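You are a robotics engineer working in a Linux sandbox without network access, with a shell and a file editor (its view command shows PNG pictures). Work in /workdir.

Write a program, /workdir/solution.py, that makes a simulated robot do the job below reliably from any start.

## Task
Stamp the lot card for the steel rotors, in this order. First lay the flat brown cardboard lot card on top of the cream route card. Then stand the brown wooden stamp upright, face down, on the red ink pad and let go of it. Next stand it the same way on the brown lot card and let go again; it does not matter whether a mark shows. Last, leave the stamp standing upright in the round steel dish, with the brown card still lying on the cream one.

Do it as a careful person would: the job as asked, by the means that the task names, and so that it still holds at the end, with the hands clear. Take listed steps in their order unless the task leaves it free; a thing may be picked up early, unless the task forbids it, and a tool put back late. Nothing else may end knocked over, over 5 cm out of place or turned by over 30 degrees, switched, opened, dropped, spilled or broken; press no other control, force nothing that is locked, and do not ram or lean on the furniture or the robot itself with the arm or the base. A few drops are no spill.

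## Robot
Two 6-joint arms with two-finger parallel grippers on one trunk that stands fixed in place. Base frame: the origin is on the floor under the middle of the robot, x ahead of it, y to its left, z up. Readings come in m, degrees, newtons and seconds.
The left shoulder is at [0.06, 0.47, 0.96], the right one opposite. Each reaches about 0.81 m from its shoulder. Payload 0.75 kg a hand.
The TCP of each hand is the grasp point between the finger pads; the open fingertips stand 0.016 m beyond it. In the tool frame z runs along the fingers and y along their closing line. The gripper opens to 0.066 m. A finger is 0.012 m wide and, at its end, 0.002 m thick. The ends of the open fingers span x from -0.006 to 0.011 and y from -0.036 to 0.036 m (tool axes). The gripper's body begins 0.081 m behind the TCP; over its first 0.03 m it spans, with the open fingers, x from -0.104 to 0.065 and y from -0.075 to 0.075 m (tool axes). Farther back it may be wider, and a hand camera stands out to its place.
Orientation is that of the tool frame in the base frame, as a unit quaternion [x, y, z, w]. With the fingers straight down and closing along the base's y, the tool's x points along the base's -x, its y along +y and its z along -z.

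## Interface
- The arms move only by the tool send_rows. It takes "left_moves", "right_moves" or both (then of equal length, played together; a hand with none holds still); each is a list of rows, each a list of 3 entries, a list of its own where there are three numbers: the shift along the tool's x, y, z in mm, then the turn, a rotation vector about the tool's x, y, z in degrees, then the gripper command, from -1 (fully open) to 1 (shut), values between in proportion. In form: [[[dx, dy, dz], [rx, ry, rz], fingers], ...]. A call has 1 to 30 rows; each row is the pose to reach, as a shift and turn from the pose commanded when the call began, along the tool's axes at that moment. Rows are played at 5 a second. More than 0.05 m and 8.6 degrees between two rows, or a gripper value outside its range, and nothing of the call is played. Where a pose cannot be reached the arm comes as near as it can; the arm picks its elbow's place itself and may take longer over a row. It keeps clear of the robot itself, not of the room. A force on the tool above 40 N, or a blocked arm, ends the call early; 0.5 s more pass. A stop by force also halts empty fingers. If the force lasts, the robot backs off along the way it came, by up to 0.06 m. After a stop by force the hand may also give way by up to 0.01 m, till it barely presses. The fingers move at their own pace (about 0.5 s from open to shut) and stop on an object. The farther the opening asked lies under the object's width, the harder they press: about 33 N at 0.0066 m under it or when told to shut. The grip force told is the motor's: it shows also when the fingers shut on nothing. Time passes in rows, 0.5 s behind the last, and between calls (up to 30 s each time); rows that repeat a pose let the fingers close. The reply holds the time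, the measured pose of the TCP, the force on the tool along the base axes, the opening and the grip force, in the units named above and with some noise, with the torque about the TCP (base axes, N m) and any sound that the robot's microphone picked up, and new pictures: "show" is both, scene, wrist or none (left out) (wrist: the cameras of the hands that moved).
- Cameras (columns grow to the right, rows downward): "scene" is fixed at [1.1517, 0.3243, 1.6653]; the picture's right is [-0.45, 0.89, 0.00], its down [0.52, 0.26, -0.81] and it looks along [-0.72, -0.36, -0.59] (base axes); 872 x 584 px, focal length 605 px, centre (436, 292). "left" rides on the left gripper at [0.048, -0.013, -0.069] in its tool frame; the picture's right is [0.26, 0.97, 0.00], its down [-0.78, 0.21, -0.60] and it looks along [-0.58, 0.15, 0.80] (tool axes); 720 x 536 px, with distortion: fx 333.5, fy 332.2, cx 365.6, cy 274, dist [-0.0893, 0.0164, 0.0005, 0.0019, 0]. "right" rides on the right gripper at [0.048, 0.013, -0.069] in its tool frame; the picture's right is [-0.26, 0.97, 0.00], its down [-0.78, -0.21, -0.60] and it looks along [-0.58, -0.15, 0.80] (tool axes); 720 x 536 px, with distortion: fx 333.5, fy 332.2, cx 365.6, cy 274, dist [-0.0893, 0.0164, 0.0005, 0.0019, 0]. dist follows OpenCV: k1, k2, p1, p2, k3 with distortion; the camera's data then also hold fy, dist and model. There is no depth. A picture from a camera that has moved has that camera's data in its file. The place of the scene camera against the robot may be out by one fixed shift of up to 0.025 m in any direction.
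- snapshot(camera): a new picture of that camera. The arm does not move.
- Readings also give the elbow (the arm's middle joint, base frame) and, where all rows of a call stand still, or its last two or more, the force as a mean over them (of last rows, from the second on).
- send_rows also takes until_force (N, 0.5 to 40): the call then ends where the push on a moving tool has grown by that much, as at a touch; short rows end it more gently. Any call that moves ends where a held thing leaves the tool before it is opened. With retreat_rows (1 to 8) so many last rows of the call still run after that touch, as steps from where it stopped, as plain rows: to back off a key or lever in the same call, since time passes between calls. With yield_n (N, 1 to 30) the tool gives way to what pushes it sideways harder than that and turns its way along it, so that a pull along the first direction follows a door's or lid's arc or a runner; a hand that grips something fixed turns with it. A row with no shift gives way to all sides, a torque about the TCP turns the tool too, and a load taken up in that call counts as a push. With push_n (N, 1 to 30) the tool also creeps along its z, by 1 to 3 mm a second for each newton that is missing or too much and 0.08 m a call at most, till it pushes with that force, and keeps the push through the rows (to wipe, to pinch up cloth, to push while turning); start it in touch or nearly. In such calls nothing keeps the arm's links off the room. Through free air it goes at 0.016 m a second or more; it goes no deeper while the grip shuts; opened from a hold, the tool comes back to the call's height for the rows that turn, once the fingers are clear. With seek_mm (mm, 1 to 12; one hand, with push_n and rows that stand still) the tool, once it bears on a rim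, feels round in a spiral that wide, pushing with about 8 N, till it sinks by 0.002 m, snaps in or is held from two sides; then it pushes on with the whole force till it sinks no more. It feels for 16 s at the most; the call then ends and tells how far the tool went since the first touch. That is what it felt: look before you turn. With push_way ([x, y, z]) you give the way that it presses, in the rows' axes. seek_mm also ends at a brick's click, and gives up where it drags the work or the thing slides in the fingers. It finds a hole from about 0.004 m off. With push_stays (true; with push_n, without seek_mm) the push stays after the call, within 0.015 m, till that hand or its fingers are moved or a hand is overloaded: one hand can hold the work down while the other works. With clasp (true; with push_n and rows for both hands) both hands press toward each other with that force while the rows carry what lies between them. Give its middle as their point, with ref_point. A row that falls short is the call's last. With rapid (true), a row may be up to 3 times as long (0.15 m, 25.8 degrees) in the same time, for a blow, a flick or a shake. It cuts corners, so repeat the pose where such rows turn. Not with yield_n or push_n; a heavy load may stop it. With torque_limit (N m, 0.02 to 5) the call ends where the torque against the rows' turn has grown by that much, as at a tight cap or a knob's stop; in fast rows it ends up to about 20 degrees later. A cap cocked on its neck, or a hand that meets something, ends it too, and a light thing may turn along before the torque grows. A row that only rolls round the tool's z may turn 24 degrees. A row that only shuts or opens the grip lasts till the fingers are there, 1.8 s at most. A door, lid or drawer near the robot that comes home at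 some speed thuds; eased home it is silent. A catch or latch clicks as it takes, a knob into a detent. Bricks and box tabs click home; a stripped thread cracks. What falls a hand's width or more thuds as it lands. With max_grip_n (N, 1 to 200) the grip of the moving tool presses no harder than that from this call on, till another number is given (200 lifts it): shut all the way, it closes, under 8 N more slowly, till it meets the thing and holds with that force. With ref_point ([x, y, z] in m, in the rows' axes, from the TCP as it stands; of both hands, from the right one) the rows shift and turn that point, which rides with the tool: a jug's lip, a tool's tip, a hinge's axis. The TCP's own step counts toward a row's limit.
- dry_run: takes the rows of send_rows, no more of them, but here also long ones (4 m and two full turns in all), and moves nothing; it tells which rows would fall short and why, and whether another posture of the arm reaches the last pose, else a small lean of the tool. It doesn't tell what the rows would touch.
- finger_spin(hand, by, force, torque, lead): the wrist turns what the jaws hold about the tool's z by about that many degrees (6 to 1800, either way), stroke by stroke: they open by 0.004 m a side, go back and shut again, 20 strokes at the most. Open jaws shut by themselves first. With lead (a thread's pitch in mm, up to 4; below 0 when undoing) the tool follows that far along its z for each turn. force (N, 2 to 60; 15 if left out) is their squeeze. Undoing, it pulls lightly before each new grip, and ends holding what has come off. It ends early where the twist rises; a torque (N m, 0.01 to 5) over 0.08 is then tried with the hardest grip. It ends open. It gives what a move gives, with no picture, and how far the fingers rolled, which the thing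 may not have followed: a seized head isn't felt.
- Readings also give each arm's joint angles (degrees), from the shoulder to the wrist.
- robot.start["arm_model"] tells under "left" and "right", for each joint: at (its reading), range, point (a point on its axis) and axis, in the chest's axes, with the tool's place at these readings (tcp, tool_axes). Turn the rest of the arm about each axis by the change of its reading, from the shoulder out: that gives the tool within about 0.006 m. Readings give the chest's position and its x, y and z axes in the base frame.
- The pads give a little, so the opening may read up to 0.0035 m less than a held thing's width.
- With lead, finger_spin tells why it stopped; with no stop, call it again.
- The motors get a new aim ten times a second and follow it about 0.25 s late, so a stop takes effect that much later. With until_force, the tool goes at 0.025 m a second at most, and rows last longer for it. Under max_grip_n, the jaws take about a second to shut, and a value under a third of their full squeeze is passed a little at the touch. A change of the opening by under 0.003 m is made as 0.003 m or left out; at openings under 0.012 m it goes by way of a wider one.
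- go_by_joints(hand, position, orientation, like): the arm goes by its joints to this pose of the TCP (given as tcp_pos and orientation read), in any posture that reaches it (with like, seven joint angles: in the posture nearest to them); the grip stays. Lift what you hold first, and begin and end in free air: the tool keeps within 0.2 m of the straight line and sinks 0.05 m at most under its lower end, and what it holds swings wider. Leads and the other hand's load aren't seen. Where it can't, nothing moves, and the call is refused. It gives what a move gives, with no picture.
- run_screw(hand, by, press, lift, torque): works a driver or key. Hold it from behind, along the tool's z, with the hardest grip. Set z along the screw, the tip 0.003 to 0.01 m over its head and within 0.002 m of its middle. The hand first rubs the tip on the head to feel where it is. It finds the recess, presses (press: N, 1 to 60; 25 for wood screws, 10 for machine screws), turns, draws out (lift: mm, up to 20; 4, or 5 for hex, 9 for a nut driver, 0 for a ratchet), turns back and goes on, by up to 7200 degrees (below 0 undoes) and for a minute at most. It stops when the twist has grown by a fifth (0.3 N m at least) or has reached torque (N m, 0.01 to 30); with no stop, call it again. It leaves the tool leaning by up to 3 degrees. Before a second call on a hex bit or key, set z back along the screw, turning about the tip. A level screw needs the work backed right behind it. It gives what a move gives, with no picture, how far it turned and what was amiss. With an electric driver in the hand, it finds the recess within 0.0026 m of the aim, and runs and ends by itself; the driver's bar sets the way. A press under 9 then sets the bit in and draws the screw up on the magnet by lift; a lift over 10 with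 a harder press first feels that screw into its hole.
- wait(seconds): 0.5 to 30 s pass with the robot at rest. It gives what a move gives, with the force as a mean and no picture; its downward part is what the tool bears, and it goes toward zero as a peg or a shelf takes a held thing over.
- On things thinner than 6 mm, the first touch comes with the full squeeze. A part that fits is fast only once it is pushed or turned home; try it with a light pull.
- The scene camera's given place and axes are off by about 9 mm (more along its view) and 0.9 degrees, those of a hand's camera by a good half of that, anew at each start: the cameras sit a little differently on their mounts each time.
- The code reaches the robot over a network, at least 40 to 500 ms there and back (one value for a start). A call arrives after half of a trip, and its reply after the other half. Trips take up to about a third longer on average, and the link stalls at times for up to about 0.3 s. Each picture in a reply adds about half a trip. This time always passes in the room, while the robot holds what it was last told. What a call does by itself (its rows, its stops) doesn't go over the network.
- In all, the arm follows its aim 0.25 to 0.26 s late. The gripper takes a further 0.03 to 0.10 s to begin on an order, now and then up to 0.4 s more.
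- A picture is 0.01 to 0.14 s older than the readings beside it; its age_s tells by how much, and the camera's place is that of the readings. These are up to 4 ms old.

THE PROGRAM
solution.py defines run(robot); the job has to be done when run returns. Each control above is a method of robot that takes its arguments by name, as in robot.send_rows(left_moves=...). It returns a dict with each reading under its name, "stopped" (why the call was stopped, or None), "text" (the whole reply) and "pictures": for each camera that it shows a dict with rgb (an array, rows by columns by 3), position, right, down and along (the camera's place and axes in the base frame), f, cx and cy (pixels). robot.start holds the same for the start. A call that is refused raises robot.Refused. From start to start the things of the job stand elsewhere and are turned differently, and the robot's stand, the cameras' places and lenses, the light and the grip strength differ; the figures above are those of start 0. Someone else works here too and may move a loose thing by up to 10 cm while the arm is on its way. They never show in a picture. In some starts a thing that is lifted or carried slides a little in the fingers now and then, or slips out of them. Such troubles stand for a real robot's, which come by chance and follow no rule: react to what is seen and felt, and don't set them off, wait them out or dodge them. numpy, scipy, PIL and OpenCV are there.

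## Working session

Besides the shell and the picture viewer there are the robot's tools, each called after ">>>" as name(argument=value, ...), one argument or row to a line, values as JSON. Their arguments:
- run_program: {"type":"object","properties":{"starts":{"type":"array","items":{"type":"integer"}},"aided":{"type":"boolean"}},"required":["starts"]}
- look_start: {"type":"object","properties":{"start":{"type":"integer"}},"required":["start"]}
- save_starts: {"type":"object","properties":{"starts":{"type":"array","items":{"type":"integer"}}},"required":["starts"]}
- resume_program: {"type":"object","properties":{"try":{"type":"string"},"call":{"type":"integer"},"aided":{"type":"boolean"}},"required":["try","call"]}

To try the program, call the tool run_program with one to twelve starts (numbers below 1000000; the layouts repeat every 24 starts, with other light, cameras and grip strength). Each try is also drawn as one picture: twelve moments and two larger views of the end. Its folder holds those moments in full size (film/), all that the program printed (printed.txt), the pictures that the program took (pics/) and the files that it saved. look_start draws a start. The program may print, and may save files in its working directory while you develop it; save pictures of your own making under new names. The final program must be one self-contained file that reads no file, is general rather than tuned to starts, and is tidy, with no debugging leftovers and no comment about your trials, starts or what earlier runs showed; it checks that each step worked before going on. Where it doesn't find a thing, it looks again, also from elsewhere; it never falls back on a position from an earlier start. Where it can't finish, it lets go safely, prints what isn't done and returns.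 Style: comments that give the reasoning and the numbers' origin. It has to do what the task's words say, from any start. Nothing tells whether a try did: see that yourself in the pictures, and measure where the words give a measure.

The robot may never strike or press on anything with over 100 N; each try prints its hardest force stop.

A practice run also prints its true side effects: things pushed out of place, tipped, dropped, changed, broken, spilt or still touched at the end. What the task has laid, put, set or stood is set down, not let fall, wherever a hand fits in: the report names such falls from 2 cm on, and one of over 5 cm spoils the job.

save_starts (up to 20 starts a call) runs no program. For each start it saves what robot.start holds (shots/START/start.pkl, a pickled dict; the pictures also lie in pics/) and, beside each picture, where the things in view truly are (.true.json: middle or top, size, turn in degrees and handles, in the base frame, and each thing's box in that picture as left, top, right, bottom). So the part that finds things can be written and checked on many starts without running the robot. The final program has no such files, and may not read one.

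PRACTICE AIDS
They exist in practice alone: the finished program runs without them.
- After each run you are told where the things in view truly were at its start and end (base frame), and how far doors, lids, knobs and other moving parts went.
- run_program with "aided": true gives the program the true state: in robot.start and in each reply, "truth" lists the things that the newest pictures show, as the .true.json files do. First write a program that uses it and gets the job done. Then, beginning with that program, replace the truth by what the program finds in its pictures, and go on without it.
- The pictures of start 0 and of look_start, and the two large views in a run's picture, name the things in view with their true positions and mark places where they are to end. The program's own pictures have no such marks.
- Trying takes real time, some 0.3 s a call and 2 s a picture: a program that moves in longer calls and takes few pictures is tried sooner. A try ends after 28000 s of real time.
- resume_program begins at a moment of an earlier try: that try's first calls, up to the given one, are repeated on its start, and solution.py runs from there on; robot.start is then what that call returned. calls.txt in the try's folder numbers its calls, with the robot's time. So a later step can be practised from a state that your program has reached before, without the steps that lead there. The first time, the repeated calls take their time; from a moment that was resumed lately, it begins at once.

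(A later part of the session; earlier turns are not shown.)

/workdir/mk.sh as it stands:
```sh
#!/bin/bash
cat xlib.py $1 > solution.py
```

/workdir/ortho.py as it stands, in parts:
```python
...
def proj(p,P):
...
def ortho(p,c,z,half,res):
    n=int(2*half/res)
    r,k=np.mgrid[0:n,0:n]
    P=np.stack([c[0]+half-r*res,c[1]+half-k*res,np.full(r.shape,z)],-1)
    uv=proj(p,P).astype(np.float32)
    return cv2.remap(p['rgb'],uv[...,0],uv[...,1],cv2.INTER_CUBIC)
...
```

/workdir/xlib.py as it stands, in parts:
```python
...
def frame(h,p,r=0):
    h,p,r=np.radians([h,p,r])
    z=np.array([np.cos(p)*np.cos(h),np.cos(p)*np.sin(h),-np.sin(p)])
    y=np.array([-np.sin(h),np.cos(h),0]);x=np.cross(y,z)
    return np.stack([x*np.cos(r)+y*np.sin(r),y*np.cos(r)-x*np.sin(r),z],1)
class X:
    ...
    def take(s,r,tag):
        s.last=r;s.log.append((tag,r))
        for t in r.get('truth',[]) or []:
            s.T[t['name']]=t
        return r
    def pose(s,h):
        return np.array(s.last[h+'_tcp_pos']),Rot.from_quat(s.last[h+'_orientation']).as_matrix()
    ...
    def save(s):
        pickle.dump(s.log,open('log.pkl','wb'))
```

```bash
cd /workdir; ls -R runs/003_start0 | head -70; cat runs/003_start0/printed.txt | head -80; cat runs/003_start0/calls.txt
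```

```text
runs/003_start0:
calls.txt
film
film.png
log.pkl
pics
printed.txt
solution.py

runs/003_start0/film:
00_0s.png
01_5s.png
02_11s.png
03_11s.png
04_14s.png
05_19s.png
06_21s.png
07_24s.png
08_26s.png
09_26s.png
10_28s.png
11_28s.png

runs/003_start0/pics:
000_left.json
000_left.png
000_right.json
000_right.png
000_scene.json
000_scene.png
002_right.json
002_right.png
002_scene.json
002_scene.png
003_right.json
003_right.png
004_right.json
004_right.png
005_right.json
005_right.png
005_scene.json
005_scene.png
007_right.json
007_right.png
007_scene.json
007_scene.png
010_right.json
010_right.png
010_scene.json
010_scene.png
011_right.json
011_right.png
011_scene.json
011_scene.png
012_right.json
012_right.png
012_scene.json
012_scene.png
013_right.json
013_right.png
013_scene.json
013_scene.png
014_right.json
014_right.png
014_scene.json
014_scene.png
a t 2.9 p [0.3479, -0.4038, 1.197] F [-10.5, -2.9, -13.6] T [0.14, -0.32, 0.08] w 0.066 0.1 q [13.3, -6.3, 0.0, 70.2, -0.6, 116.3, 12.9] stop None
    err mm [-2.1  0.2 -3. ] deg [-0.573   0.      0.1146]
b t 5.1 p [0.5101, -0.4017, 1.1704] F [-21.8, -3.1, -16.5] T [0.11, -0.2, 0.01] w 0.066 0.1 q [8.9, 28.7, 0.0, 25.6, -0.8, 121.3, 8.4] stop None
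    err mm [1.1 2.3 0.4] deg [0.     0.6433 0.    ]
time: 5.1
left_tcp_pos: [0.3005, 0.4695, 1.168]
left_orientation: [-0.001, 1.0, -0.001, -0.004]
left_ft_force: [-0.7, -1.2, 0.3]
left_torque: [0.07, -0.02, 0.02]
left_gripper_width: 0.066
left_finger_force: 0.1
left_joint angles: [0.1, -18.6, 0.0, 88.2, 0.1, 110.8, 0.2]
left_elbow: [0.021, 0.4699, 1.2628]
right_tcp_pos: [0.5101, -0.4017, 1.1704]
right_orientation: [0.0, 0.999, 0.0, 0.038]
right_ft_force: [-21.8, -3.1, -16.5]
right_torque: [0.11, -0.2, 0.01]
right_gripper_width: 0.066
right_finger_force: 0.1
right_joint angles: [8.9, 28.7, 0.0, 25.6, -0.8, 121.3, 8.4]
right_elbow: [0.2541, -0.4402, 1.195]
right joints allow a turn about the tool's z of: [160.0, -180.0]
chest position: [-0.0001, 0.0, 0.9599]
chest axes: [[1.0, 0.0, 0.0], [0.0, 1.0, 0.0], [0.0, 0.0, 1.0]]
b2 t 7.0 p [0.5159, -0.4032, 1.1561] F [26.6, 4.9, 16.5] T [-0.09, 0.34, -0.08] w 0.0 25.8 q [8.7, 28.4, 0.0, 29.3, -0.9, 118.9, 8.3] stop None
    err mm [  6.9   0.8 -13.9] deg [-0.2239  1.4488 -0.1244]
c t 8.7 p [0.5898, -0.4028, 1.1192] F [27.6, 4.5, 14.6] T [0.08, 0.36, -0.03] w 0.066 0.0 q [8.2, 26.4, 0.0, 43.0, -2.4, 91.3, 7.5] stop None
    err mm [ 0.8  1.2 -0.8] deg [0.3185 0.5481 0.1725]
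d t 10.6 p [0.7038, -0.4054, 1.0982] F [-25.1, -3.2, -9.8] T [0.03, 0.42, 0.0] w 0.0328 0.1 q [7.1, 40.7, 0.0, 28.8, -4.8, 71.7, 6.9] stop None
    err mm [-5.2 -1.4 18.2] deg [-0.1457 -1.1535  0.0711]
d2 t 12.5 p [0.7127, -0.4046, 1.055] F [15.9, 2.3, 8.1] T [0.06, 0.38, 0.03] w 0.0328 0.1 q [7.1, 40.5, 0.0, 37.5, -5.0, 64.2, 7.6] stop None
    err mm [ 3.7 -0.6 -5. ] deg [-0.254  -0.1745  0.0337]
touch t 14.0 p [0.7132, -0.4048, 1.0412] F [7.3, 0.5, 0.0] T [0.1, -0.24, 0.02] w 0.0328 0.0 q [7.1, 40.4, 0.0, 40.1, -5.2, 62.3, 8.0] stop stopped in row 3 (right hand): the force on the tool changed by as much as was asked; the commanded pose now lies on the row's line, as far along as the tool got
    err mm [ 4.2 -0.8 31.2] deg [-0.2877  0.4418 -0.2202]
time: 14.0
left_tcp_pos: [0.3005, 0.4695, 1.168]
left_orientation: [-0.001, 1.0, -0.001, -0.004]
left_ft_force: [0.1, 0.4, -0.3]
left_torque: [0.05, -0.02, 0.03]
left_gripper_width: 0.066
left_finger_force: 0.1
left_joint angles: [0.0, -18.6, 0.0, 88.2, 0.1, 110.8, 0.2]
left_elbow: [0.021, 0.4699, 1.2628]
right_tcp_pos: [0.7132, -0.4048, 1.0412]
right_orientation: [0.001, 0.947, -0.003, 0.322]
right_ft_force: [7.3, 0.5, 0.0]
right_torque: [0.1, -0.24, 0.02]
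right_gripper_width: 0.0328
right_finger_force: 0.0
right_joint angles: [7.1, 40.4, 0.0, 40.1, -5.2, 62.3, 8.0]
right_elbow: [0.2979, -0.4399, 1.15]
right joints allow a turn about the tool's z of: [160.0, -180.0]
chest position: [-0.0001, 0.0, 0.9599]
chest axes: [[1.0, 0.0, 0.0], [0.0, 1.0, 0.0], [0.0, 0.0, 1.0]]
stopped in row 3 (right hand): the force on the tool changed by as much as was asked; the commanded pose now lies on the row's line, as far along as the tool got
w t 15.6 p [0.7131, -0.4048, 1.0415] F [2.7, 0.6, -2.0] T [0.02, -0.14, 0.0] w 0.0328 0.1 q [7.1, 40.4, 0.0, 40.1, -5.2, 62.3, 8.0] stop None
press t 17.0 p [0.7132, -0.4047, 1.0386] F [24.3, 3.6, 7.1] T [0.02, 0.41, 0.02] w 0.0328 0.0 q [7.1, 40.3, 0.0, 40.7, -5.2, 61.8, 8.0] stop None
    err mm [0.1 0.1 0.1] deg [ 0.0001  0.1085 -0.0003]
drag t 19.0 p [0.6847, -0.407, 1.0355] F [26.5, 3.0, 6.3] T [0.01, 0.35, -0.04] w 0.0328 0.0 q [7.3, 31.5, 0.0, 56.6, -6.1, 54.9, 9.5] stop None
    err mm [ 1.5 -2.3 -3.1] deg [-0.0351 -0.1091 -0.2534]
{'name': 'lot card', 'centre': [0.683, -0.406, 1.02], 'size': [0.166, 0.155, 0.003], 'yaw': -88.0, 'tilt': 0, 'foot_top_z': [1.018, 1.022]}
drag t 21.3 p [0.655, -0.4071, 1.0361] F [23.1, 2.9, 5.3] T [0.02, 0.39, -0.04] w 0.0328 0.0 q [7.8, 24.5, 0.0, 68.2, -6.8, 50.5, 10.6] stop None
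    err mm [ 0.3 -0.1  0.6] deg [ 0.0003  0.1085 -0.0005]
{'name': 'lot card', 'centre': [0.663, -0.406, 1.02], 'size': [0.166, 0.155, 0.003], 'yaw': -86.0, 'tilt': 0, 'foot_top_z': [1.018, 1.021]}
drag t 23.6 p [0.6251, -0.4069, 1.0363] F [20.5, 1.7, 3.8] T [0.04, 0.39, -0.05] w 0.0328 0.0 q [8.3, 18.2, 0.0, 77.8, -7.6, 47.3, 11.8] stop None
    err mm [0.1 0.2 0.2] deg [-0.036   0.1457  0.1083]
{'name': 'lot card', 'centre': [0.647, -0.406, 1.02], 'size': [0.166, 0.155, 0.003], 'yaw': -84.0, 'tilt': 0, 'foot_top_z': [1.018, 1.022]}
drag t 25.9 p [0.5942, -0.4071, 1.0361] F [18.1, 1.4, 3.8] T [0.02, 0.4, -0.01] w 0.0328 0.0 q [8.9, 12.2, 0.0, 86.6, -8.4, 44.6, 13.2] stop None
    err mm [-0.9 -0.2 -0.2] deg [-0.0007 -0.1452  0.0002]
{'name': 'lot card', 'centre': [0.64, -0.406, 1.02], 'size': [0.166, 0.155, 0.003], 'yaw': -83.0, 'tilt': 0, 'foot_top_z': [1.018, 1.021]}
up t 27.6 p [0.5726, -0.408, 1.0912] F [0.2, -0.5, -7.7] T [0.01, -0.3, 0.01] w 0.0328 0.1 q [9.3, 7.3, 0.0, 82.6, -7.9, 53.7, 12.3] stop None
    err mm [-1.6 -0.9 -4.9] deg [-0.1793  0.2538 -0.1827]
{'name': 'lot card', 'centre': [0.64, -0.406, 1.02], 'size': [0.166, 0.155, 0.003], 'yaw': -83.0, 'tilt': 0, 'foot_top_z': [1.018, 1.021]}
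1 2.9 s send_rows
2 5.1 s send_rows
3 7.0 s send_rows
4 8.7 s send_rows
5 10.6 s send_rows
6 12.5 s send_rows
7 14.0 s send_rows
8 15.6 s wait
9 17.0 s send_rows
10 19.0 s send_rows
11 21.3 s send_rows
12 23.6 s send_rows
13 25.9 s send_rows
14 27.6 s send_rows
```

View /workdir/runs/003_start0/film.png

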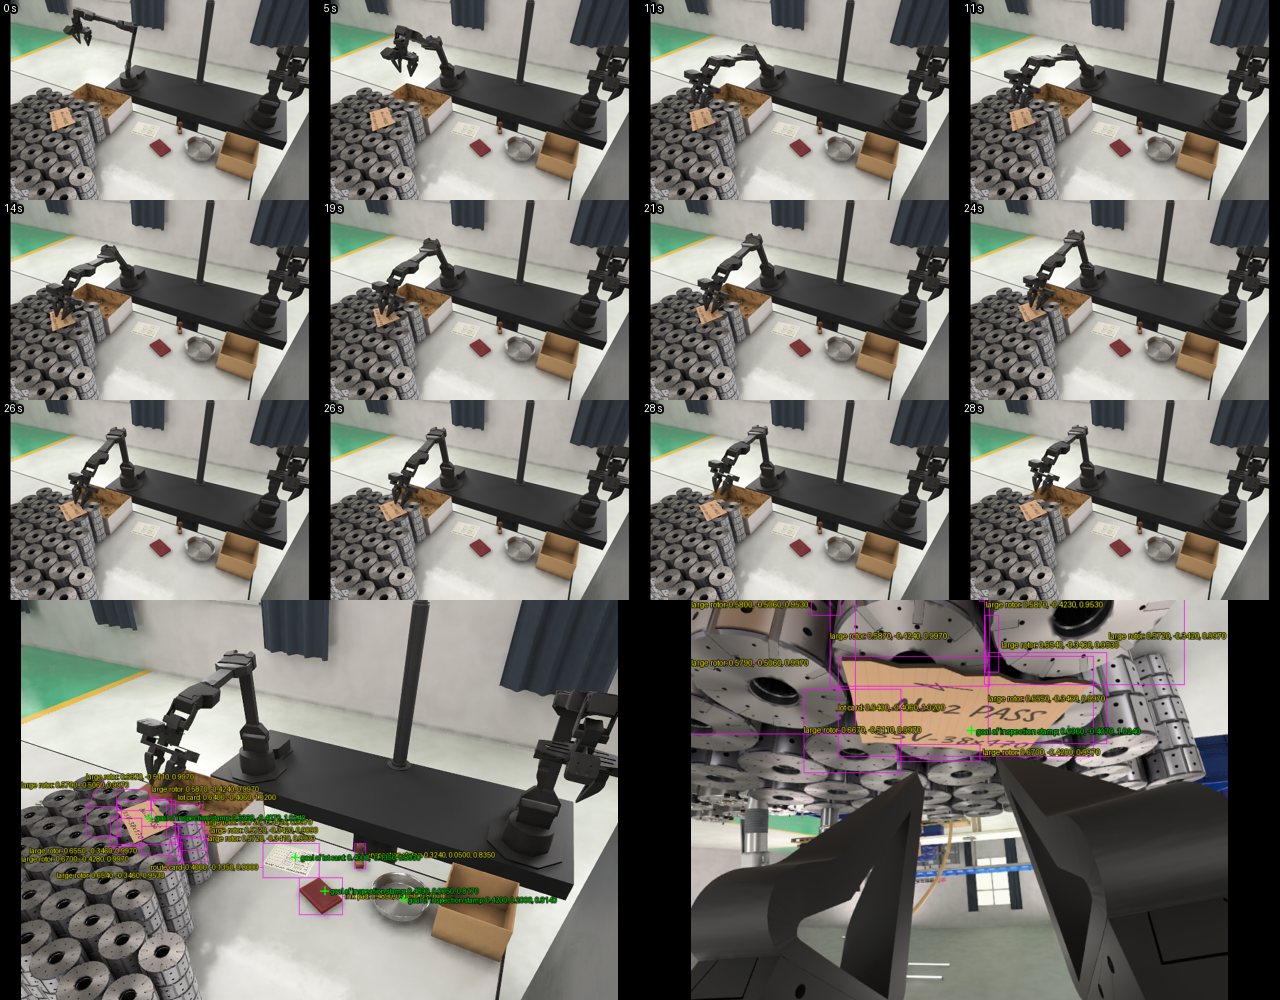

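```bash
cd /workdir; cat > mont.py <<'E'
import sys,cv2,numpy as np
out=sys.argv[1];nc=int(sys.argv[2]);sc=float(sys.argv[3])
ims=[]
for f in sys.argv[4:]:
    im=cv2.imread(f)
    im=cv2.resize(im,(int(720*sc),int(im.shape[0]*720*sc/im.shape[1])),interpolation=cv2.INTER_AREA)
    c=np.zeros((int(536*sc)+1,int(720*sc),3),np.uint8);h=min(im.shape[0],c.shape[0]);c[:h]=im[:h]
    cv2.putText(c,'/'.join(f.split('/')[1::2])[-32:],(4,14),0,0.45,(0,255,255),1)
    ims.append(c)
while len(ims)%nc: ims.append(ims[0]*0)
cv2.imwrite(out,np.vstack([np.hstack(ims[i:i+nc]) for i in range(0,len(ims),nc)]))
E
python3 mont.py pics/o.png 2 1 runs/003_start0/pics/0{02,03,04,05,07,12}_right.png
```

```text
(no output)
```

View /workdir/pics/o.png

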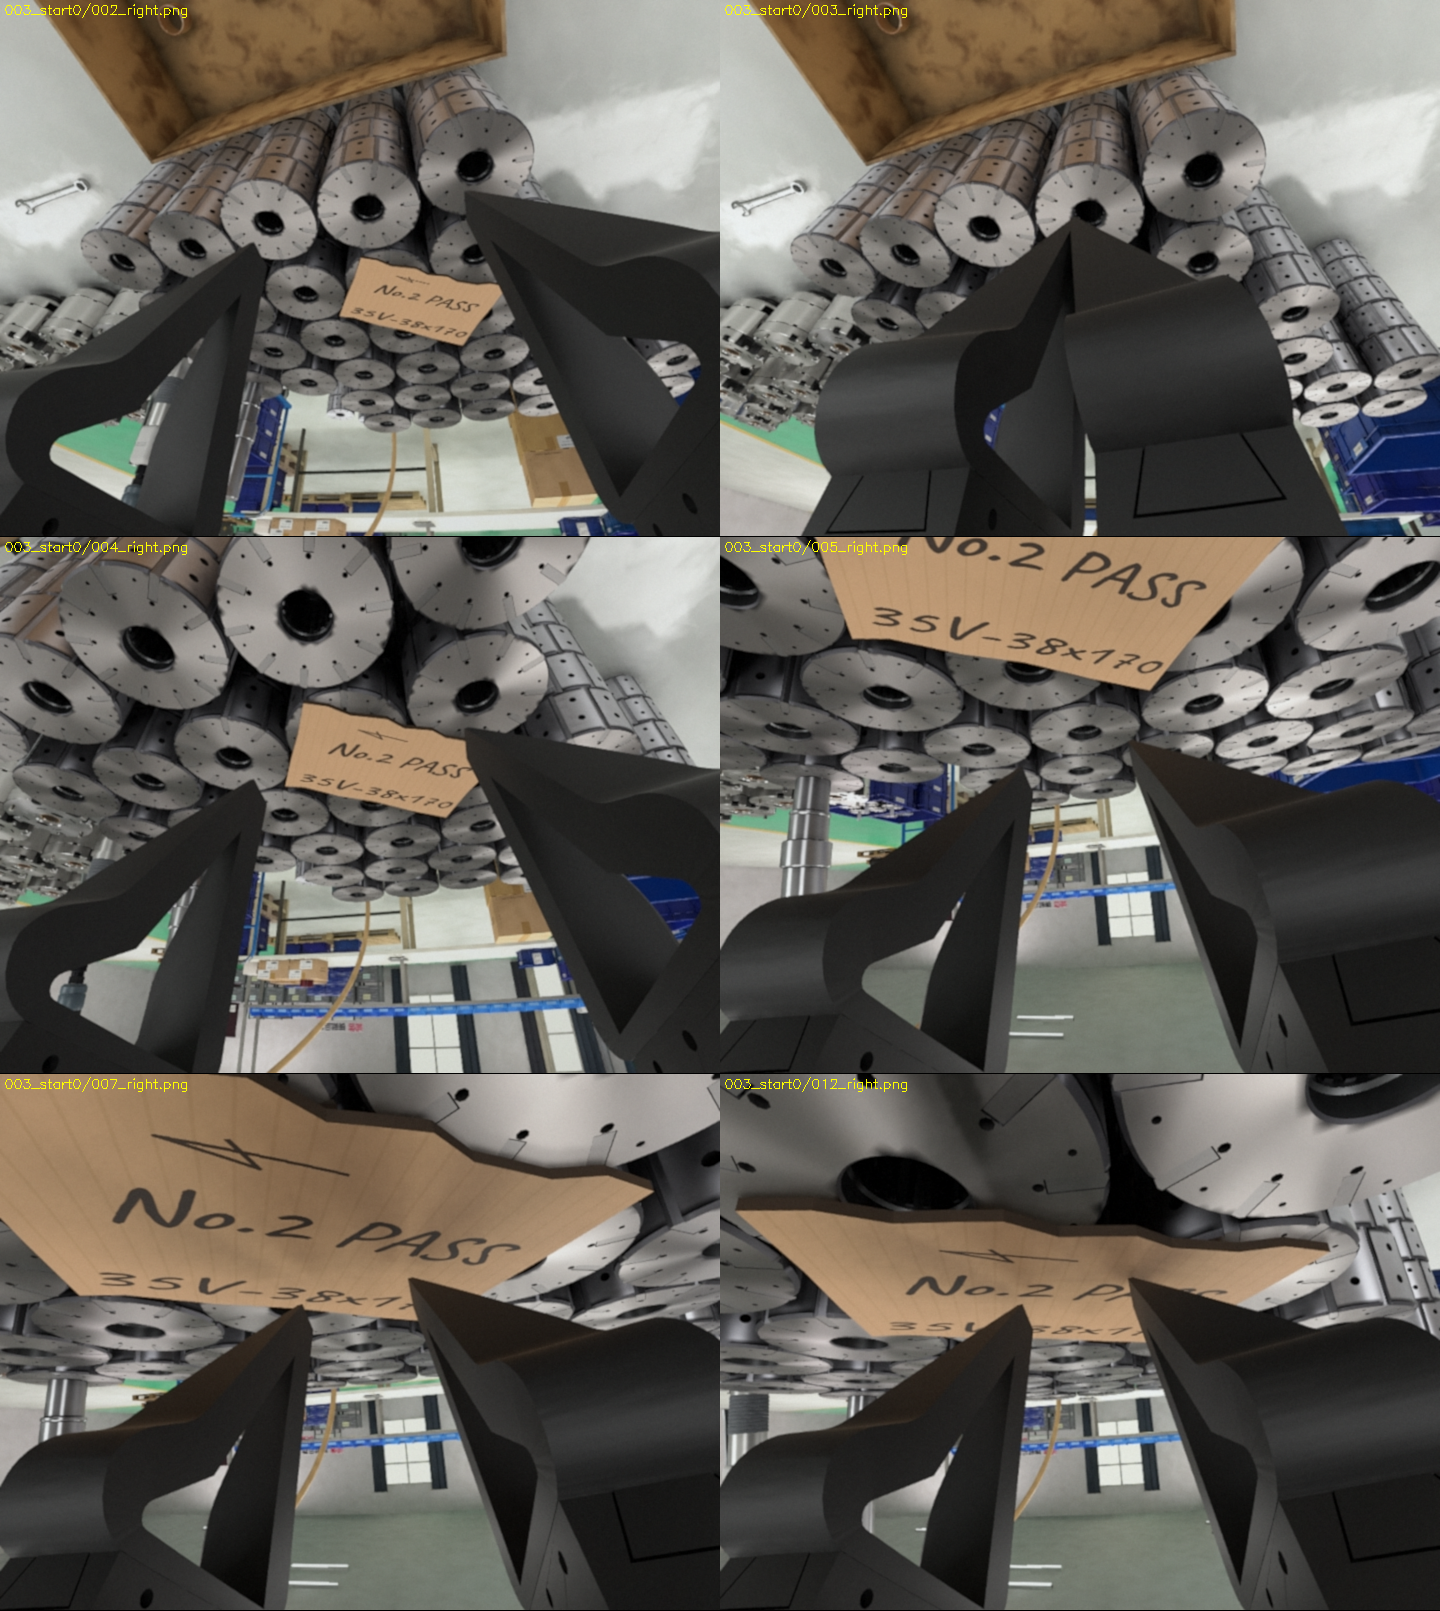

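```bash
cd /workdir; cat > pnp.py <<'E'
import pickle,sys,numpy as np,cv2
from ortho import proj,ortho
from scipy.optimize import least_squares
from scipy.spatial.transform import Rotation as Rot
np.set_printoptions(precision=4,suppress=True)
log=pickle.load(open(sys.argv[1],'rb'))
print(log[2][1].keys())
rot={}
for tag,r in log:
    for t in r.get('truth',[]):
        if t['name']=='large rotor' and t['centre'][2]>0.99: rot[tuple(np.round(t['centre'][:2],2))]=t['centre']
print(rot.values())
ims=[]
for tag,r in log:
    if tag in('b','c','d','up'):
        p=r['pictures']['right']
        im=ortho(p,[0.68,-0.42],1.018,0.2,0.0005)
        for c in rot.values():
            cv2.circle(im,(int((-0.22-c[1])/0.0005),int((0.88-c[0])/0.0005)),81,(0,255,0),1)
        ims.append(im)
cv2.imwrite('pics/o.png',np.vstack([np.hstack(ims[:2]),np.hstack(ims[2:])])[...,::-1])
E
python3 pnp.py runs/003_start0/log.pkl
```

```text
dict_keys(['stopped', 'text', 'time', 'left_tcp_pos', 'left_orientation', 'left_ft_force', 'left_torque', 'left_gripper_width', 'left_finger_force', 'left_joint angles', 'left_elbow', 'right_tcp_pos', 'right_orientation', 'right_ft_force', 'right_torque', 'right_gripper_width', 'right_finger_force', 'right_joint angles', 'right_elbow', "right joints allow a turn about the tool's z of", 'chest position', 'chest axes', 'truth', 'pictures'])
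dict_values([[0.582, -0.672, 0.997], [0.586, -0.589, 0.997], [0.572, -0.342, 0.997], [0.587, -0.424, 0.997], [0.579, -0.506, 0.997], [0.655, -0.346, 0.997], [0.67, -0.428, 0.997], [0.667, -0.511, 0.997], [0.752, -0.428, 0.997], [0.737, -0.346, 0.997], [0.75, -0.51, 0.997], [0.835, -0.415, 0.997], [0.82, -0.333, 0.997]])
```

View /workdir/pics/o.png

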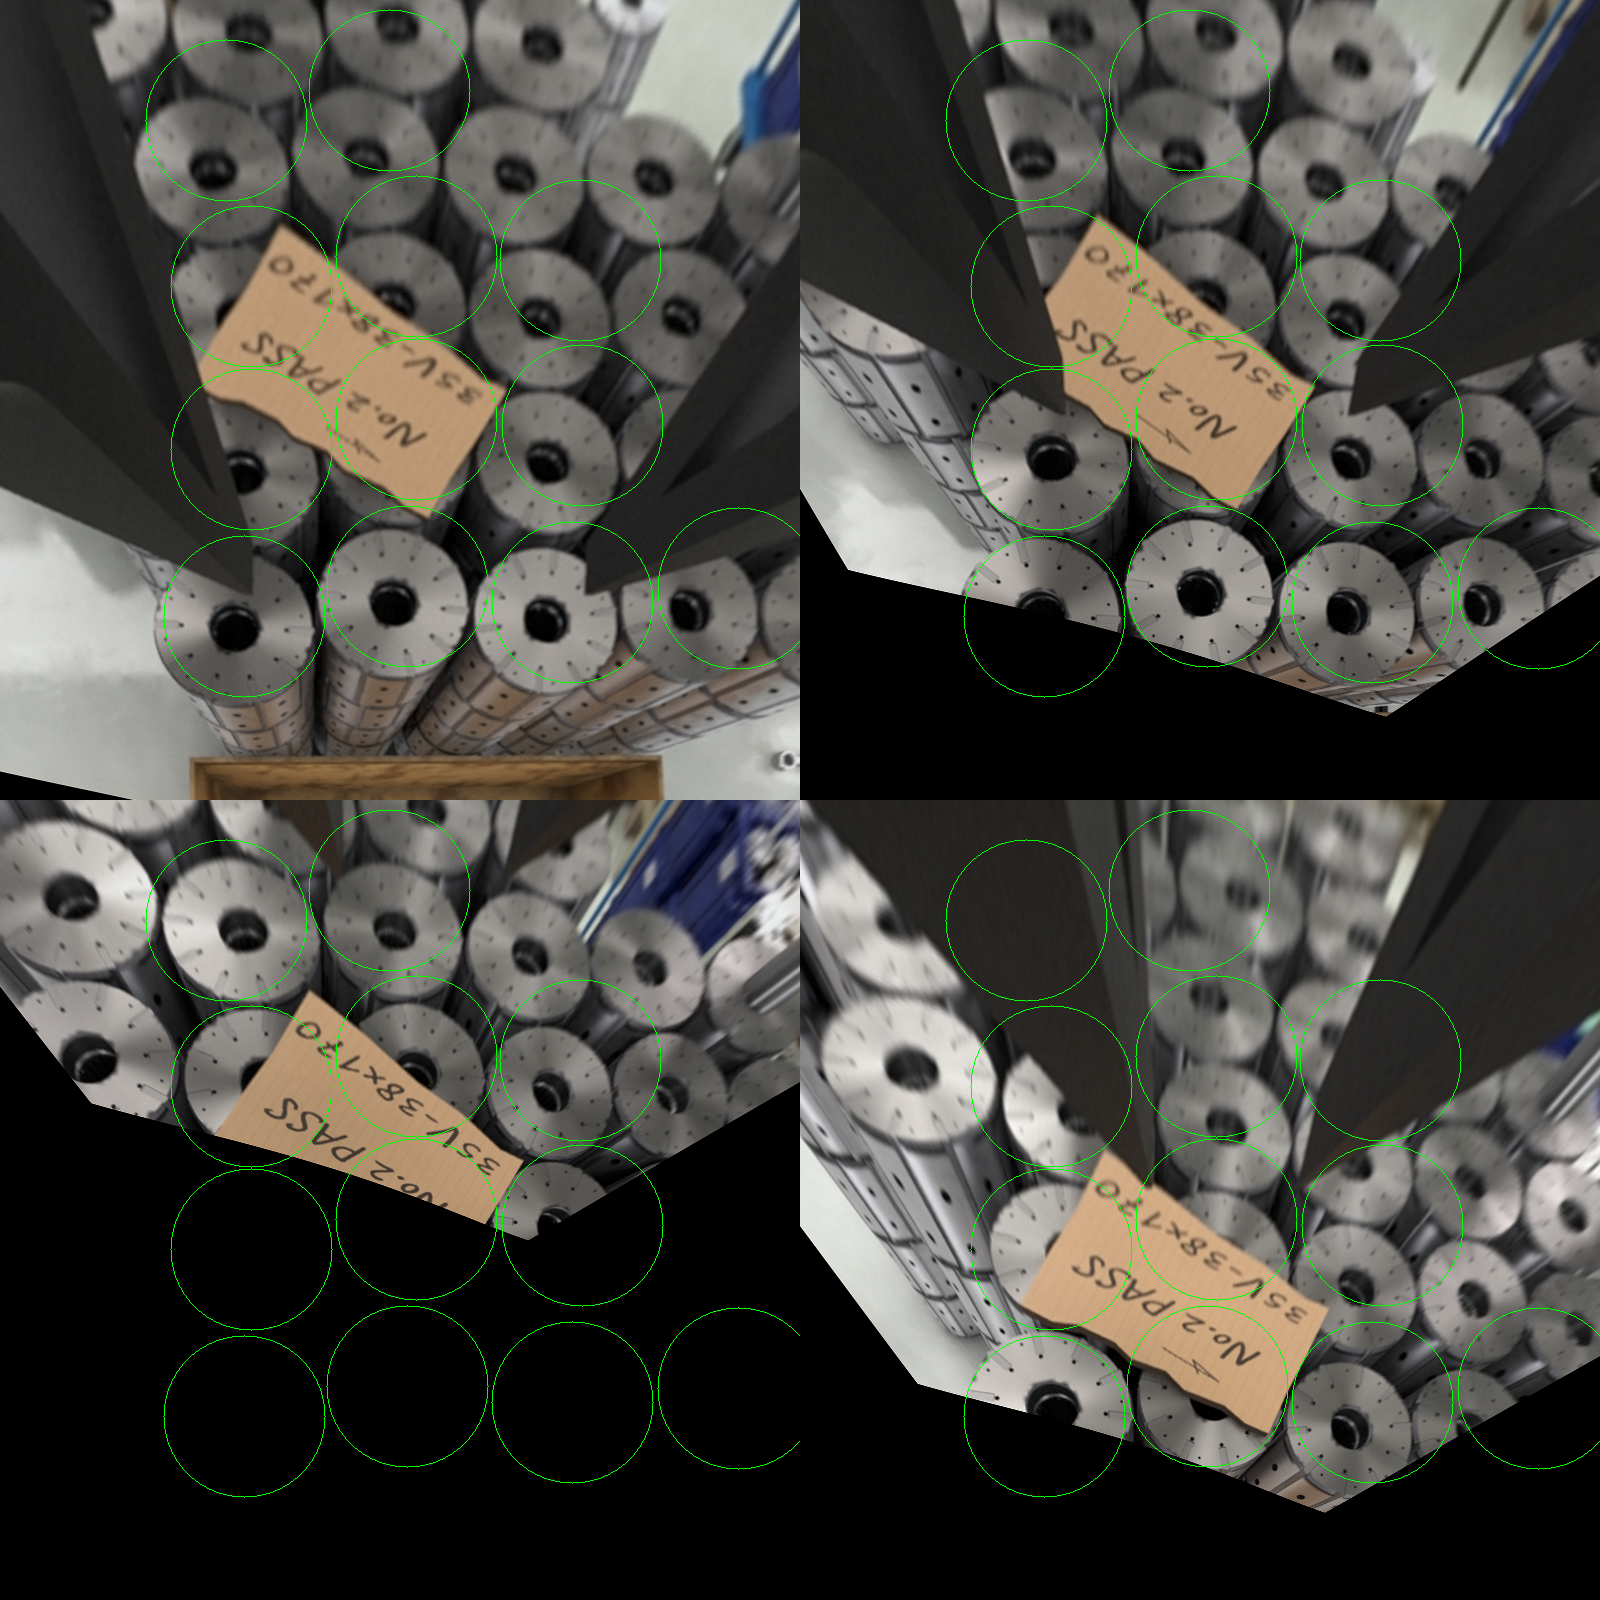

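```bash
cd /workdir; cat > pnp.py <<'E'
import pickle,sys,numpy as np,cv2
from ortho import proj,ortho
from scipy.optimize import least_squares
from scipy.spatial.transform import Rotation as Rot
np.set_printoptions(precision=4,suppress=True)
REL=np.array([[0.582,-0.672],[0.586,-0.589],[0.572,-0.342],[0.587,-0.424],[0.579,-0.506],[0.655,-0.346],[0.67,-0.428],[0.667,-0.511],[0.752,-0.428],[0.737,-0.346],[0.75,-0.51],[0.835,-0.415],[0.82,-0.333]])-[0.709,-0.404]
def moved(p,tcp,e):
    R=Rot.from_rotvec(np.radians(e[:3])).as_matrix();q=dict(p)
    q['position']=tcp+R@(p['position']-tcp)+np.array(e[3:6])/1000
    for k in('right','down','along'):q[k]=R@p[k]
    return q
def bores(rgb):
    g=cv2.GaussianBlur(cv2.cvtColor(rgb,cv2.COLOR_RGB2GRAY),(0,0),1.0)
    out=[]
    for th in (40,55,70):
        m=cv2.morphologyEx((g<th).astype(np.uint8),cv2.MORPH_CLOSE,np.ones((3,3)))
        cs,_=cv2.findContours(m,cv2.RETR_CCOMP,cv2.CHAIN_APPROX_NONE)
        for c in cs:
            if len(c)<25: continue
            h=cv2.convexHull(c);A=cv2.contourArea(h)
            if len(h)<6 or A<60 or cv2.contourArea(c)<0.7*A: continue
            e=cv2.fitEllipse(h)
            if abs(np.pi*e[1][0]*e[1][1]/4/A-1)>0.06 or e[1][0]<0.25*e[1][1]: continue
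            out.append((e[0][0],e[0][1],th))
    res=[]
    for o in out[::-1]:
        if all(np.hypot(o[0]-r[0],o[1]-r[1])>8 for r in res):res.append(o)
    return np.array(res)[:,:2]
def fit(p,tcp,P):
    B=bores(p['rgb']);rng=np.random.default_rng(0);best=None
    def res(e):
        uv=proj(moved(p,tcp,e),P);d=uv[:,None]-B[None];j=np.argmin((d**2).sum(2),1)
        return np.r_[d[np.arange(len(P)),j].ravel(),e[:3]/10,e[3:]/10]
    for k in range(40):
        s=least_squares(res,np.r_[rng.normal(0,3,3),rng.normal(0,4,3)],loss='cauchy',f_scale=3)
        r=np.hypot(*res(s.x)[:-6].reshape(-1,2).T);c=np.minimum(r,5).sum()
        if best is None or c<best[0]:best=(c,s.x,r)
    return best
if __name__=='__main__':
    log=pickle.load(open(sys.argv[1],'rb'))
    c=[t for t in log[0][1]['truth'] if t['name']=='lot card'][0]['centre']
    P=np.c_[REL+c[:2],np.full(len(REL),1.018)]
    for tag,r in log[1:]:
        if 'right' in r.get('pictures',{}):
            p=r['pictures']['right'];tcp=np.array(r['right_tcp_pos'])
            try: c,e,rr=fit(p,tcp,P)
            except Exception as ex: print(tag,ex);continue
            R=Rot.from_quat(r['right_orientation']).as_matrix()
            print(tag,tcp,'rot',e[:3].round(1),'tool',(R.T@e[:3]).round(1),'shift',e[3:].round(1),(R.T@e[3:]).round(1),'n',(rr<3).sum(),rr[rr<3].mean().round(2))
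E
python3 pnp.py runs/003_start0/log.pkl
```

```text
b [ 0.5101 -0.4017  1.1704] rot [-4.  -2.3 -1.1] tool [ 4.1 -2.3  0.8] shift [-3.6  6.8  5.9] [ 3.1  6.8 -6.1] n 7 0.35
b2 [ 0.5159 -0.4032  1.1561] rot [ -6.4 -29.6  -5. ] tool [  6.6 -29.6   4.8] shift [-50.7  17.5 -46.4] [53.5 17.5 43.1] n 3 1.83
c [ 0.5898 -0.4028  1.1192] rot [-4.7 -2.   0.2] tool [ 4.4 -2.  -1.7] shift [-4.1  7.   7.6] [ 1.3  7.  -8.4] n 7 0.65
d [ 0.7038 -0.4054  1.0982] rot [-28.8 -22.  -47.7] tool [ 52.5 -21.9  18.8] shift [-83.5  56.5 -53.8] [ 98.6  56.7 -11. ] n 4 1.38
touch [ 0.7132 -0.4048  1.0412] rot [-20.5 -52.8  -2.8] tool [ 18.  -52.9 -10. ] shift [-29.1 -28.7  28.9] [  5.5 -29.  -40.5] n 2 0.97
drag [ 0.6847 -0.407   1.0355] rot [-20.1 -34.7  -9.7] tool [ 21.8 -34.8  -4.2] shift [-33.7 -46.8  12.6] [ 18.8 -47.2 -30.1] n 2 0.44
drag [ 0.655  -0.4071  1.0361] rot [  1.6 -54.5   8.3] tool [ -6.5 -54.6  -5.1] shift [-43729.6      0.       0. ] [ 34715.8   -360.8 -26588.7] n 13 0.75
drag [ 0.6251 -0.4069  1.0363] rot [-48.6   3.6 -17.2] tool [ 49.    3.4 -15.8] shift [   -0.  79920.6     0. ] [   98.3 79917.5  -707.6] n 13 0.75
drag [ 0.5942 -0.4071  1.0361] rot [-29.6 -38.7 -22.6] tool [ 37.2 -38.7   0.3] shift [-13.7  28.   22.6] [ -2.8  27.7 -26.6] n 3 0.53
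up [ 0.5726 -0.408   1.0912] rot [-47.2  21.9 -18.8] tool [ 49.   21.6 -13.8] shift [ 35.5 609.6 -92.7] [ 28.9 610.7  87.2] n 4 1.45
```

```bash
cd /workdir; cat > e2.py <<'E'
def run(robot):
    x=X(robot);h='right'
    try:
        R=frame(0,60);p=np.array([0.45,-0.4,1.2])
        x.take(robot.go_by_joints(hand=h,position=list(p),orientation=list(Rot.from_matrix(R).as_quat())),'g')
        def show(tag):
            p1,R1=x.pose(h);r=x.last
            print('%-10s t %5.1f'%(tag,r['time']),'err',((p1-p)*1000).round(1),'deg',Rot.from_matrix(R1@R.T).as_rotvec(degrees=True).round(1),'F',r[h+'_ft_force'],r[h+'_joint angles'],r['stopped'])
        show('go')
        print(x.last['text'])
        def wait(n=2):
            for k in range(n):
                x.take(robot.wait(seconds=0.5),'w');show('  wait')
        wait(3)
        def go(d,n,hold=0,**kw):
            nonlocal p
            d=np.array(d,float);t=R.T@d
            rows=[[list(t*k/n),[0,0,0],-1] for k in list(range(1,n+1))+[n]*hold]
            x.take(robot.send_rows(right_moves=rows,**kw),'m');p=p+d/1000
            show(str(d))
        go([150,0,0],5);wait(3)
        go([0,0,0],3);wait(1)
        go([0,0,-60],3);wait(2)
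        go([0,0,-20],10);wait(1)
        go([0,0,5],2);wait(1)
        go([0,0,5],2)
        go([0,0,5],2)
        go([0,0,5],2)
        go([0,0,-5],2)
        go([0,0,-5],2)
        go([0,0,-5],2)
        go([-5,0,0],2)
        go([-5,0,0],2)
        go([-20,0,0],5)
        go([-40,0,0],10);wait(1)
        go([0,40,0],4);wait(1)
        go([0,-5,0],2)
        go([0,-5,0],2)
        go([0,-5,0],2)
        go([30,0,0],5)
        go([30,0,0],5);wait(1)
        go([0,0,60],3);wait(2)
        go([0,0,-30],10,until_force=4);wait(1)
        go([0,0,-30],10,until_force=4);wait(1)
        print(robot.dry_run(right_moves=[[[0,0,300],[0,0,0],-1]]))
    finally:
        x.save()
E
./mk.sh e2.py
```

```text
(no output)
```

>>> run_program(
  starts=[0,1],
  aided=true,
)

```text
start 0: the program ran to its end; ended at 62 s after 44 calls; force stops 0; side effects: none; picture: runs/004_start0/film.png
truly, at the start (base frame, m): lot card middle [0.709, -0.404, 1.02], turned -90.0 degrees; route card middle [0.4, -0.135, 0.8], turned -84.0 degrees; inspection stamp middle [0.324, 0.05, 0.835], turned -155.0 degrees; ink pad middle [0.489, 0.005, 0.807], turned -115.0 degrees; dish top [0.42, 0.2, 0.814], turned -1.0 degrees; shipping box middle [0.4, 0.38, 0.855], turned -90.0 degrees; scored bush middle [0.325, -0.532, 0.814], turned -90.0 degrees; bronze bush middle [0.353, -0.552, 0.814], turned -90.0 degrees; large rotor middle [0.582, -0.672, 0.997], turned -85.0 degrees; bronze bush middle [0.42, -0.602, 0.814], turned -90.0 degrees; right parts cupboard door middle [0.329, 0.818, 0.92], turned to 0.0 degrees (shut 0.0, open 105.0); large rotor middle [0.586, -0.589, 0.997], turned -72.0 degrees; large rotor middle [0.582, -0.672, 0.953], turned -81.0 degrees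; open carton middle [0.41, -0.472, 0.861], turned -90.0 degrees
truly, at the end (base frame, m): lot card middle [0.709, -0.404, 1.02], turned -90.0 degrees; route card middle [0.4, -0.135, 0.8], turned -84.0 degrees; inspection stamp middle [0.324, 0.05, 0.835], turned -155.0 degrees; ink pad middle [0.489, 0.005, 0.807], turned -115.0 degrees; dish top [0.42, 0.2, 0.814], turned -1.0 degrees; large rotor middle [0.572, -0.342, 0.997], turned -57.0 degrees; large rotor middle [0.587, -0.424, 0.997], turned -60.0 degrees; large rotor middle [0.655, -0.346, 0.997], turned -60.0 degrees; large rotor middle [0.67, -0.428, 0.997], turned -86.0 degrees; large rotor middle [0.579, -0.506, 0.997], turned -82.0 degrees; large rotor middle [0.572, -0.341, 0.953], turned -86.0 degrees; large rotor middle [0.737, -0.346, 0.997], turned -73.0 degrees; large rotor middle [0.654, -0.346, 0.953], turned -55.0 degrees; large rotor middle [0.667, -0.511, 0.997], turned -60.0 degrees; large rotor middle [0.67, -0.428, 0.953], turned -71.0 degrees; large rotor middle [0.752, -0.428, 0.997], turned -57.0 degrees
truly, parts that move: right parts cupboard door turns from 0 (shut) to 105 (open) degrees: 0 at the start, 0 to 0 on the way, 0 at the end
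 line, as far along as the tool got
  wait     t  62.0 err [ 1.9  0.6 52.3] deg [-0.2  0.8 -0.2] F [1.8, -0.3, -1.1] [12.5, 25.6, 0.0, 35.0, -6.3, 90.8, 10.9] None
{'stopped': None, 'text': 'every row is in reach', 'every row is in reach': '', 'truth': [{'name': 'lot card', 'centre': [0.709, -0.404, 1.02], 'size': [0.166, 0.155, 0.003], 'yaw': -90.0, 'tilt': 0, 'foot_top_z': [1.018, 1.021]}, {'name': 'route card', 'centre': [0.4, -0.135, 0.8], 'size': [0.14, 0.1, 0.0], 'yaw': -84.0, 'tilt': 0, 'foot_top_z': [0.8, 0.8]}, {'name': 'inspection stamp', 'centre': [0.324, 0.05, 0.835], 'size': [0.048, 0.028, 0.07], 'yaw': -155.0, 'tilt': 0, 'foot_top_z': [0.8, 0.87]}, {'name': 'ink pad', 'centre': [0.489, 0.005, 0.807], 'size': [0.1, 0.07, 0.014], 'yaw': -115.0, 'tilt': 0, 'foot_top_z': [0.8, 0.814]}, {'name': 'dish', 'top': [0.42, 0.2, 0.814], 'size': [0.094, 0.094], 'yaw': -1.0}, {'name': 'large rotor', 'centre': [0.572, -0.342, 0.997], 'size': [0.081, 0.081, 0.044], 'yaw': -57.0, 'tilt': 0, 'foot_top_z': [0.975, 1.018]}, {'name': 'large rotor', 'centre': [0.587, -0.424, 0.997], 'size': [0.081, 0.081, 0.044], 'yaw': -60.0, 'tilt': 0, 'foot_top_z': [0.975, 1.018]}, {'name': 'large rotor', 'centre': [0.655, -0.346, 0.997], 'size': [0.081, 0.081, 0.044], 'yaw': -60.0, 'tilt': 0, 'foot_top_z': [0.975, 1.018]}, {'name': 'large rotor', 'centre': [0.67, -0.428, 0.997], 'size': [0.081, 0.081, 0.044], 'yaw': -86.0, 'tilt': 0, 'foot_top_z': [0.975, 1.018]}, {'name': 'large rotor', 'centre': [0.579, -0.506, 0.997], 'size': [0.081, 0.081, 0.044], 'yaw': -82.0, 'tilt': 0, 'foot_top_z': [0.975, 1.018]}, {'name': 'large rotor', 'centre': [0.572, -0.341, 0.953], 'size': [0.081, 0.081, 0.044], 'yaw': -86.0, 'tilt': 0, 'foot_top_z': [0.931, 0.975]}, {'name': 'large rotor', 'centre': [0.587, -0.423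, 0.953], 'size': [0.081, 0.081, 0.044], 'yaw': -89.0, 'tilt': 0, 'foot_top_z': [0.931, 0.975]}, {'name': 'large rotor', 'centre': [0.737, -0.346, 0.997], 'size': [0.081, 0.081, 0.044], 'yaw': -73.0, 'tilt': 0, 'foot_top_z': [0.975, 1.018]}, {'name': 'large rotor', 'centre': [0.654, -0.346, 0.953], 'size': [0.081, 0.081, 0.044], 'yaw': -55.0, 'tilt': 0, 'foot_top_z': [0.931, 0.975]}, {'name': 'large rotor', 'centre': [0.667, -0.511, 0.997], 'size': [0.081, 0.081, 0.044], 'yaw': -60.0, 'tilt': 0, 'foot_top_z': [0.975, 1.018]}, {'name': 'large rotor', 'centre': [0.752, -0.428, 0.997], 'size': [0.081, 0.081, 0.044], 'yaw': -57.0, 'tilt': 0, 'foot_top_z': [0.975, 1.018]}], 'pictures': {}}

start 1: the program ran to its end; ended at 51 s after 44 calls; force stops 0; side effects: none; picture: runs/004_start1/film.png
truly, at the start (base frame, m): lot card middle [0.659, -0.254, 1.02], turned -90.0 degrees; route card middle [0.35, 0.015, 0.8], turned -84.0 degrees; inspection stamp middle [0.336, 0.171, 0.835], turned -35.0 degrees; ink pad middle [0.481, 0.051, 0.807], turned -55.0 degrees; dish top [0.446, 0.312, 0.814], turned -15.0 degrees; large rotor middle [0.532, -0.522, 0.997], turned -85.0 degrees; large rotor middle [0.532, -0.522, 0.953], turned -81.0 degrees; large rotor middle [0.537, -0.439, 0.997], turned -72.0 degrees; large rotor middle [0.532, -0.521, 0.909], turned -70.0 degrees; large rotor middle [0.537, -0.439, 0.953], turned -56.0 degrees; large rotor middle [0.617, -0.526, 0.997], turned -78.0 degrees; bronze bush middle [0.37, -0.452, 0.814], turned -90.0 degrees; large rotor middle [0.532, -0.522, 0.866], turned -88.0 degrees; bronze bush middle [0.303, -0.402, 0.814], turned -90.0 degrees; large rotor middle [0.529, -0.356, 0.997], turned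 -82.0 degrees; large rotor middle [0.617, -0.526, 0.953], turned -67.0 degrees
truly, at the end (base frame, m): lot card middle [0.659, -0.254, 1.02], turned -90.0 degrees; route card middle [0.35, 0.015, 0.8], turned -84.0 degrees; inspection stamp middle [0.336, 0.171, 0.835], turned -35.0 degrees; ink pad middle [0.481, 0.051, 0.807], turned -55.0 degrees; dish top [0.446, 0.312, 0.814], turned -15.0 degrees; large rotor middle [0.618, -0.361, 0.997], turned -60.0 degrees; large rotor middle [0.529, -0.356, 0.997], turned -82.0 degrees; large rotor middle [0.624, -0.443, 0.997], turned -69.0 degrees; large rotor middle [0.537, -0.439, 0.997], turned -72.0 degrees; large rotor middle [0.62, -0.278, 0.997], turned -86.0 degrees; large rotor middle [0.7, -0.36, 0.997], turned -63.0 degrees; large rotor middle [0.537, -0.274, 0.997], turned -60.0 degrees; large rotor middle [0.707, -0.444, 0.997], turned -87.0 degrees; large rotor middle [0.617, -0.36, 0.953], turned -75.0 degrees; large rotor middle [0.53, -0.356, 0.953], turned -72.0 degrees; large rotor middle [0.703, -0.278, 0.997], turned -57.0 degrees
line, as far along as the tool got
  wait     t  51.4 err [-2.1 -0.3 60.5] deg [-0.1  0.9 -0.3] F [-24.3, -6.3, -19.6] [12.5, 26.2, 0.0, 32.2, -6.2, 93.2, 10.7] None
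{'stopped': None, 'text': 'every row is in reach', 'every row is in reach': '', 'truth': [{'name': 'lot card', 'centre': [0.659, -0.254, 1.02], 'size': [0.166, 0.155, 0.003], 'yaw': -90.0, 'tilt': 0, 'foot_top_z': [1.018, 1.021]}, {'name': 'route card', 'centre': [0.35, 0.015, 0.8], 'size': [0.14, 0.1, 0.0], 'yaw': -84.0, 'tilt': 0, 'foot_top_z': [0.8, 0.8]}, {'name': 'inspection stamp', 'centre': [0.336, 0.171, 0.835], 'size': [0.048, 0.028, 0.07], 'yaw': -35.0, 'tilt': 0, 'foot_top_z': [0.8, 0.87]}, {'name': 'ink pad', 'centre': [0.481, 0.051, 0.807], 'size': [0.1, 0.07, 0.014], 'yaw': -55.0, 'tilt': 0, 'foot_top_z': [0.8, 0.814]}, {'name': 'dish', 'top': [0.446, 0.312, 0.814], 'size': [0.094, 0.094], 'yaw': -15.0}, {'name': 'large rotor', 'centre': [0.618, -0.361, 0.997], 'size': [0.081, 0.081, 0.044], 'yaw': -60.0, 'tilt': 0, 'foot_top_z': [0.975, 1.018]}, {'name': 'large rotor', 'centre': [0.529, -0.356, 0.997], 'size': [0.081, 0.081, 0.044], 'yaw': -82.0, 'tilt': 0, 'foot_top_z': [0.975, 1.018]}, {'name': 'large rotor', 'centre': [0.624, -0.443, 0.997], 'size': [0.081, 0.081, 0.044], 'yaw': -69.0, 'tilt': 0, 'foot_top_z': [0.975, 1.018]}, {'name': 'large rotor', 'centre': [0.537, -0.439, 0.997], 'size': [0.081, 0.081, 0.044], 'yaw': -72.0, 'tilt': 0, 'foot_top_z': [0.975, 1.018]}, {'name': 'large rotor', 'centre': [0.62, -0.278, 0.997], 'size': [0.081, 0.081, 0.044], 'yaw': -86.0, 'tilt': 0, 'foot_top_z': [0.975, 1.018]}, {'name': 'large rotor', 'centre': [0.7, -0.36, 0.997], 'size': [0.081, 0.081, 0.044], 'yaw': -63.0, 'tilt': 0, 'foot_top_z': [0.975, 1.018]}, {'name': 'large rotor', 'centre': [0.537, -0.274, 0.997], 'size': [0.081, 0.081, 0.044], 'yaw': -60.0, 'tilt': 0, 'foot_top_z': [0.975, 1.018]}, {'name': 'large rotor', 'centre': [0.707, -0.444, 0.997], 'size':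 [0.081, 0.081, 0.044], 'yaw': -87.0, 'tilt': 0, 'foot_top_z': [0.975, 1.018]}, {'name': 'large rotor', 'centre': [0.617, -0.36, 0.953], 'size': [0.081, 0.081, 0.044], 'yaw': -75.0, 'tilt': 0, 'foot_top_z': [0.931, 0.975]}, {'name': 'large rotor', 'centre': [0.53, -0.356, 0.953], 'size': [0.081, 0.081, 0.044], 'yaw': -72.0, 'tilt': 0, 'foot_top_z': [0.931, 0.975]}, {'name': 'large rotor', 'centre': [0.703, -0.278, 0.997], 'size': [0.081, 0.081, 0.044], 'yaw': -57.0, 'tilt': 0, 'foot_top_z': [0.975, 1.018]}], 'pictures': {}}
```

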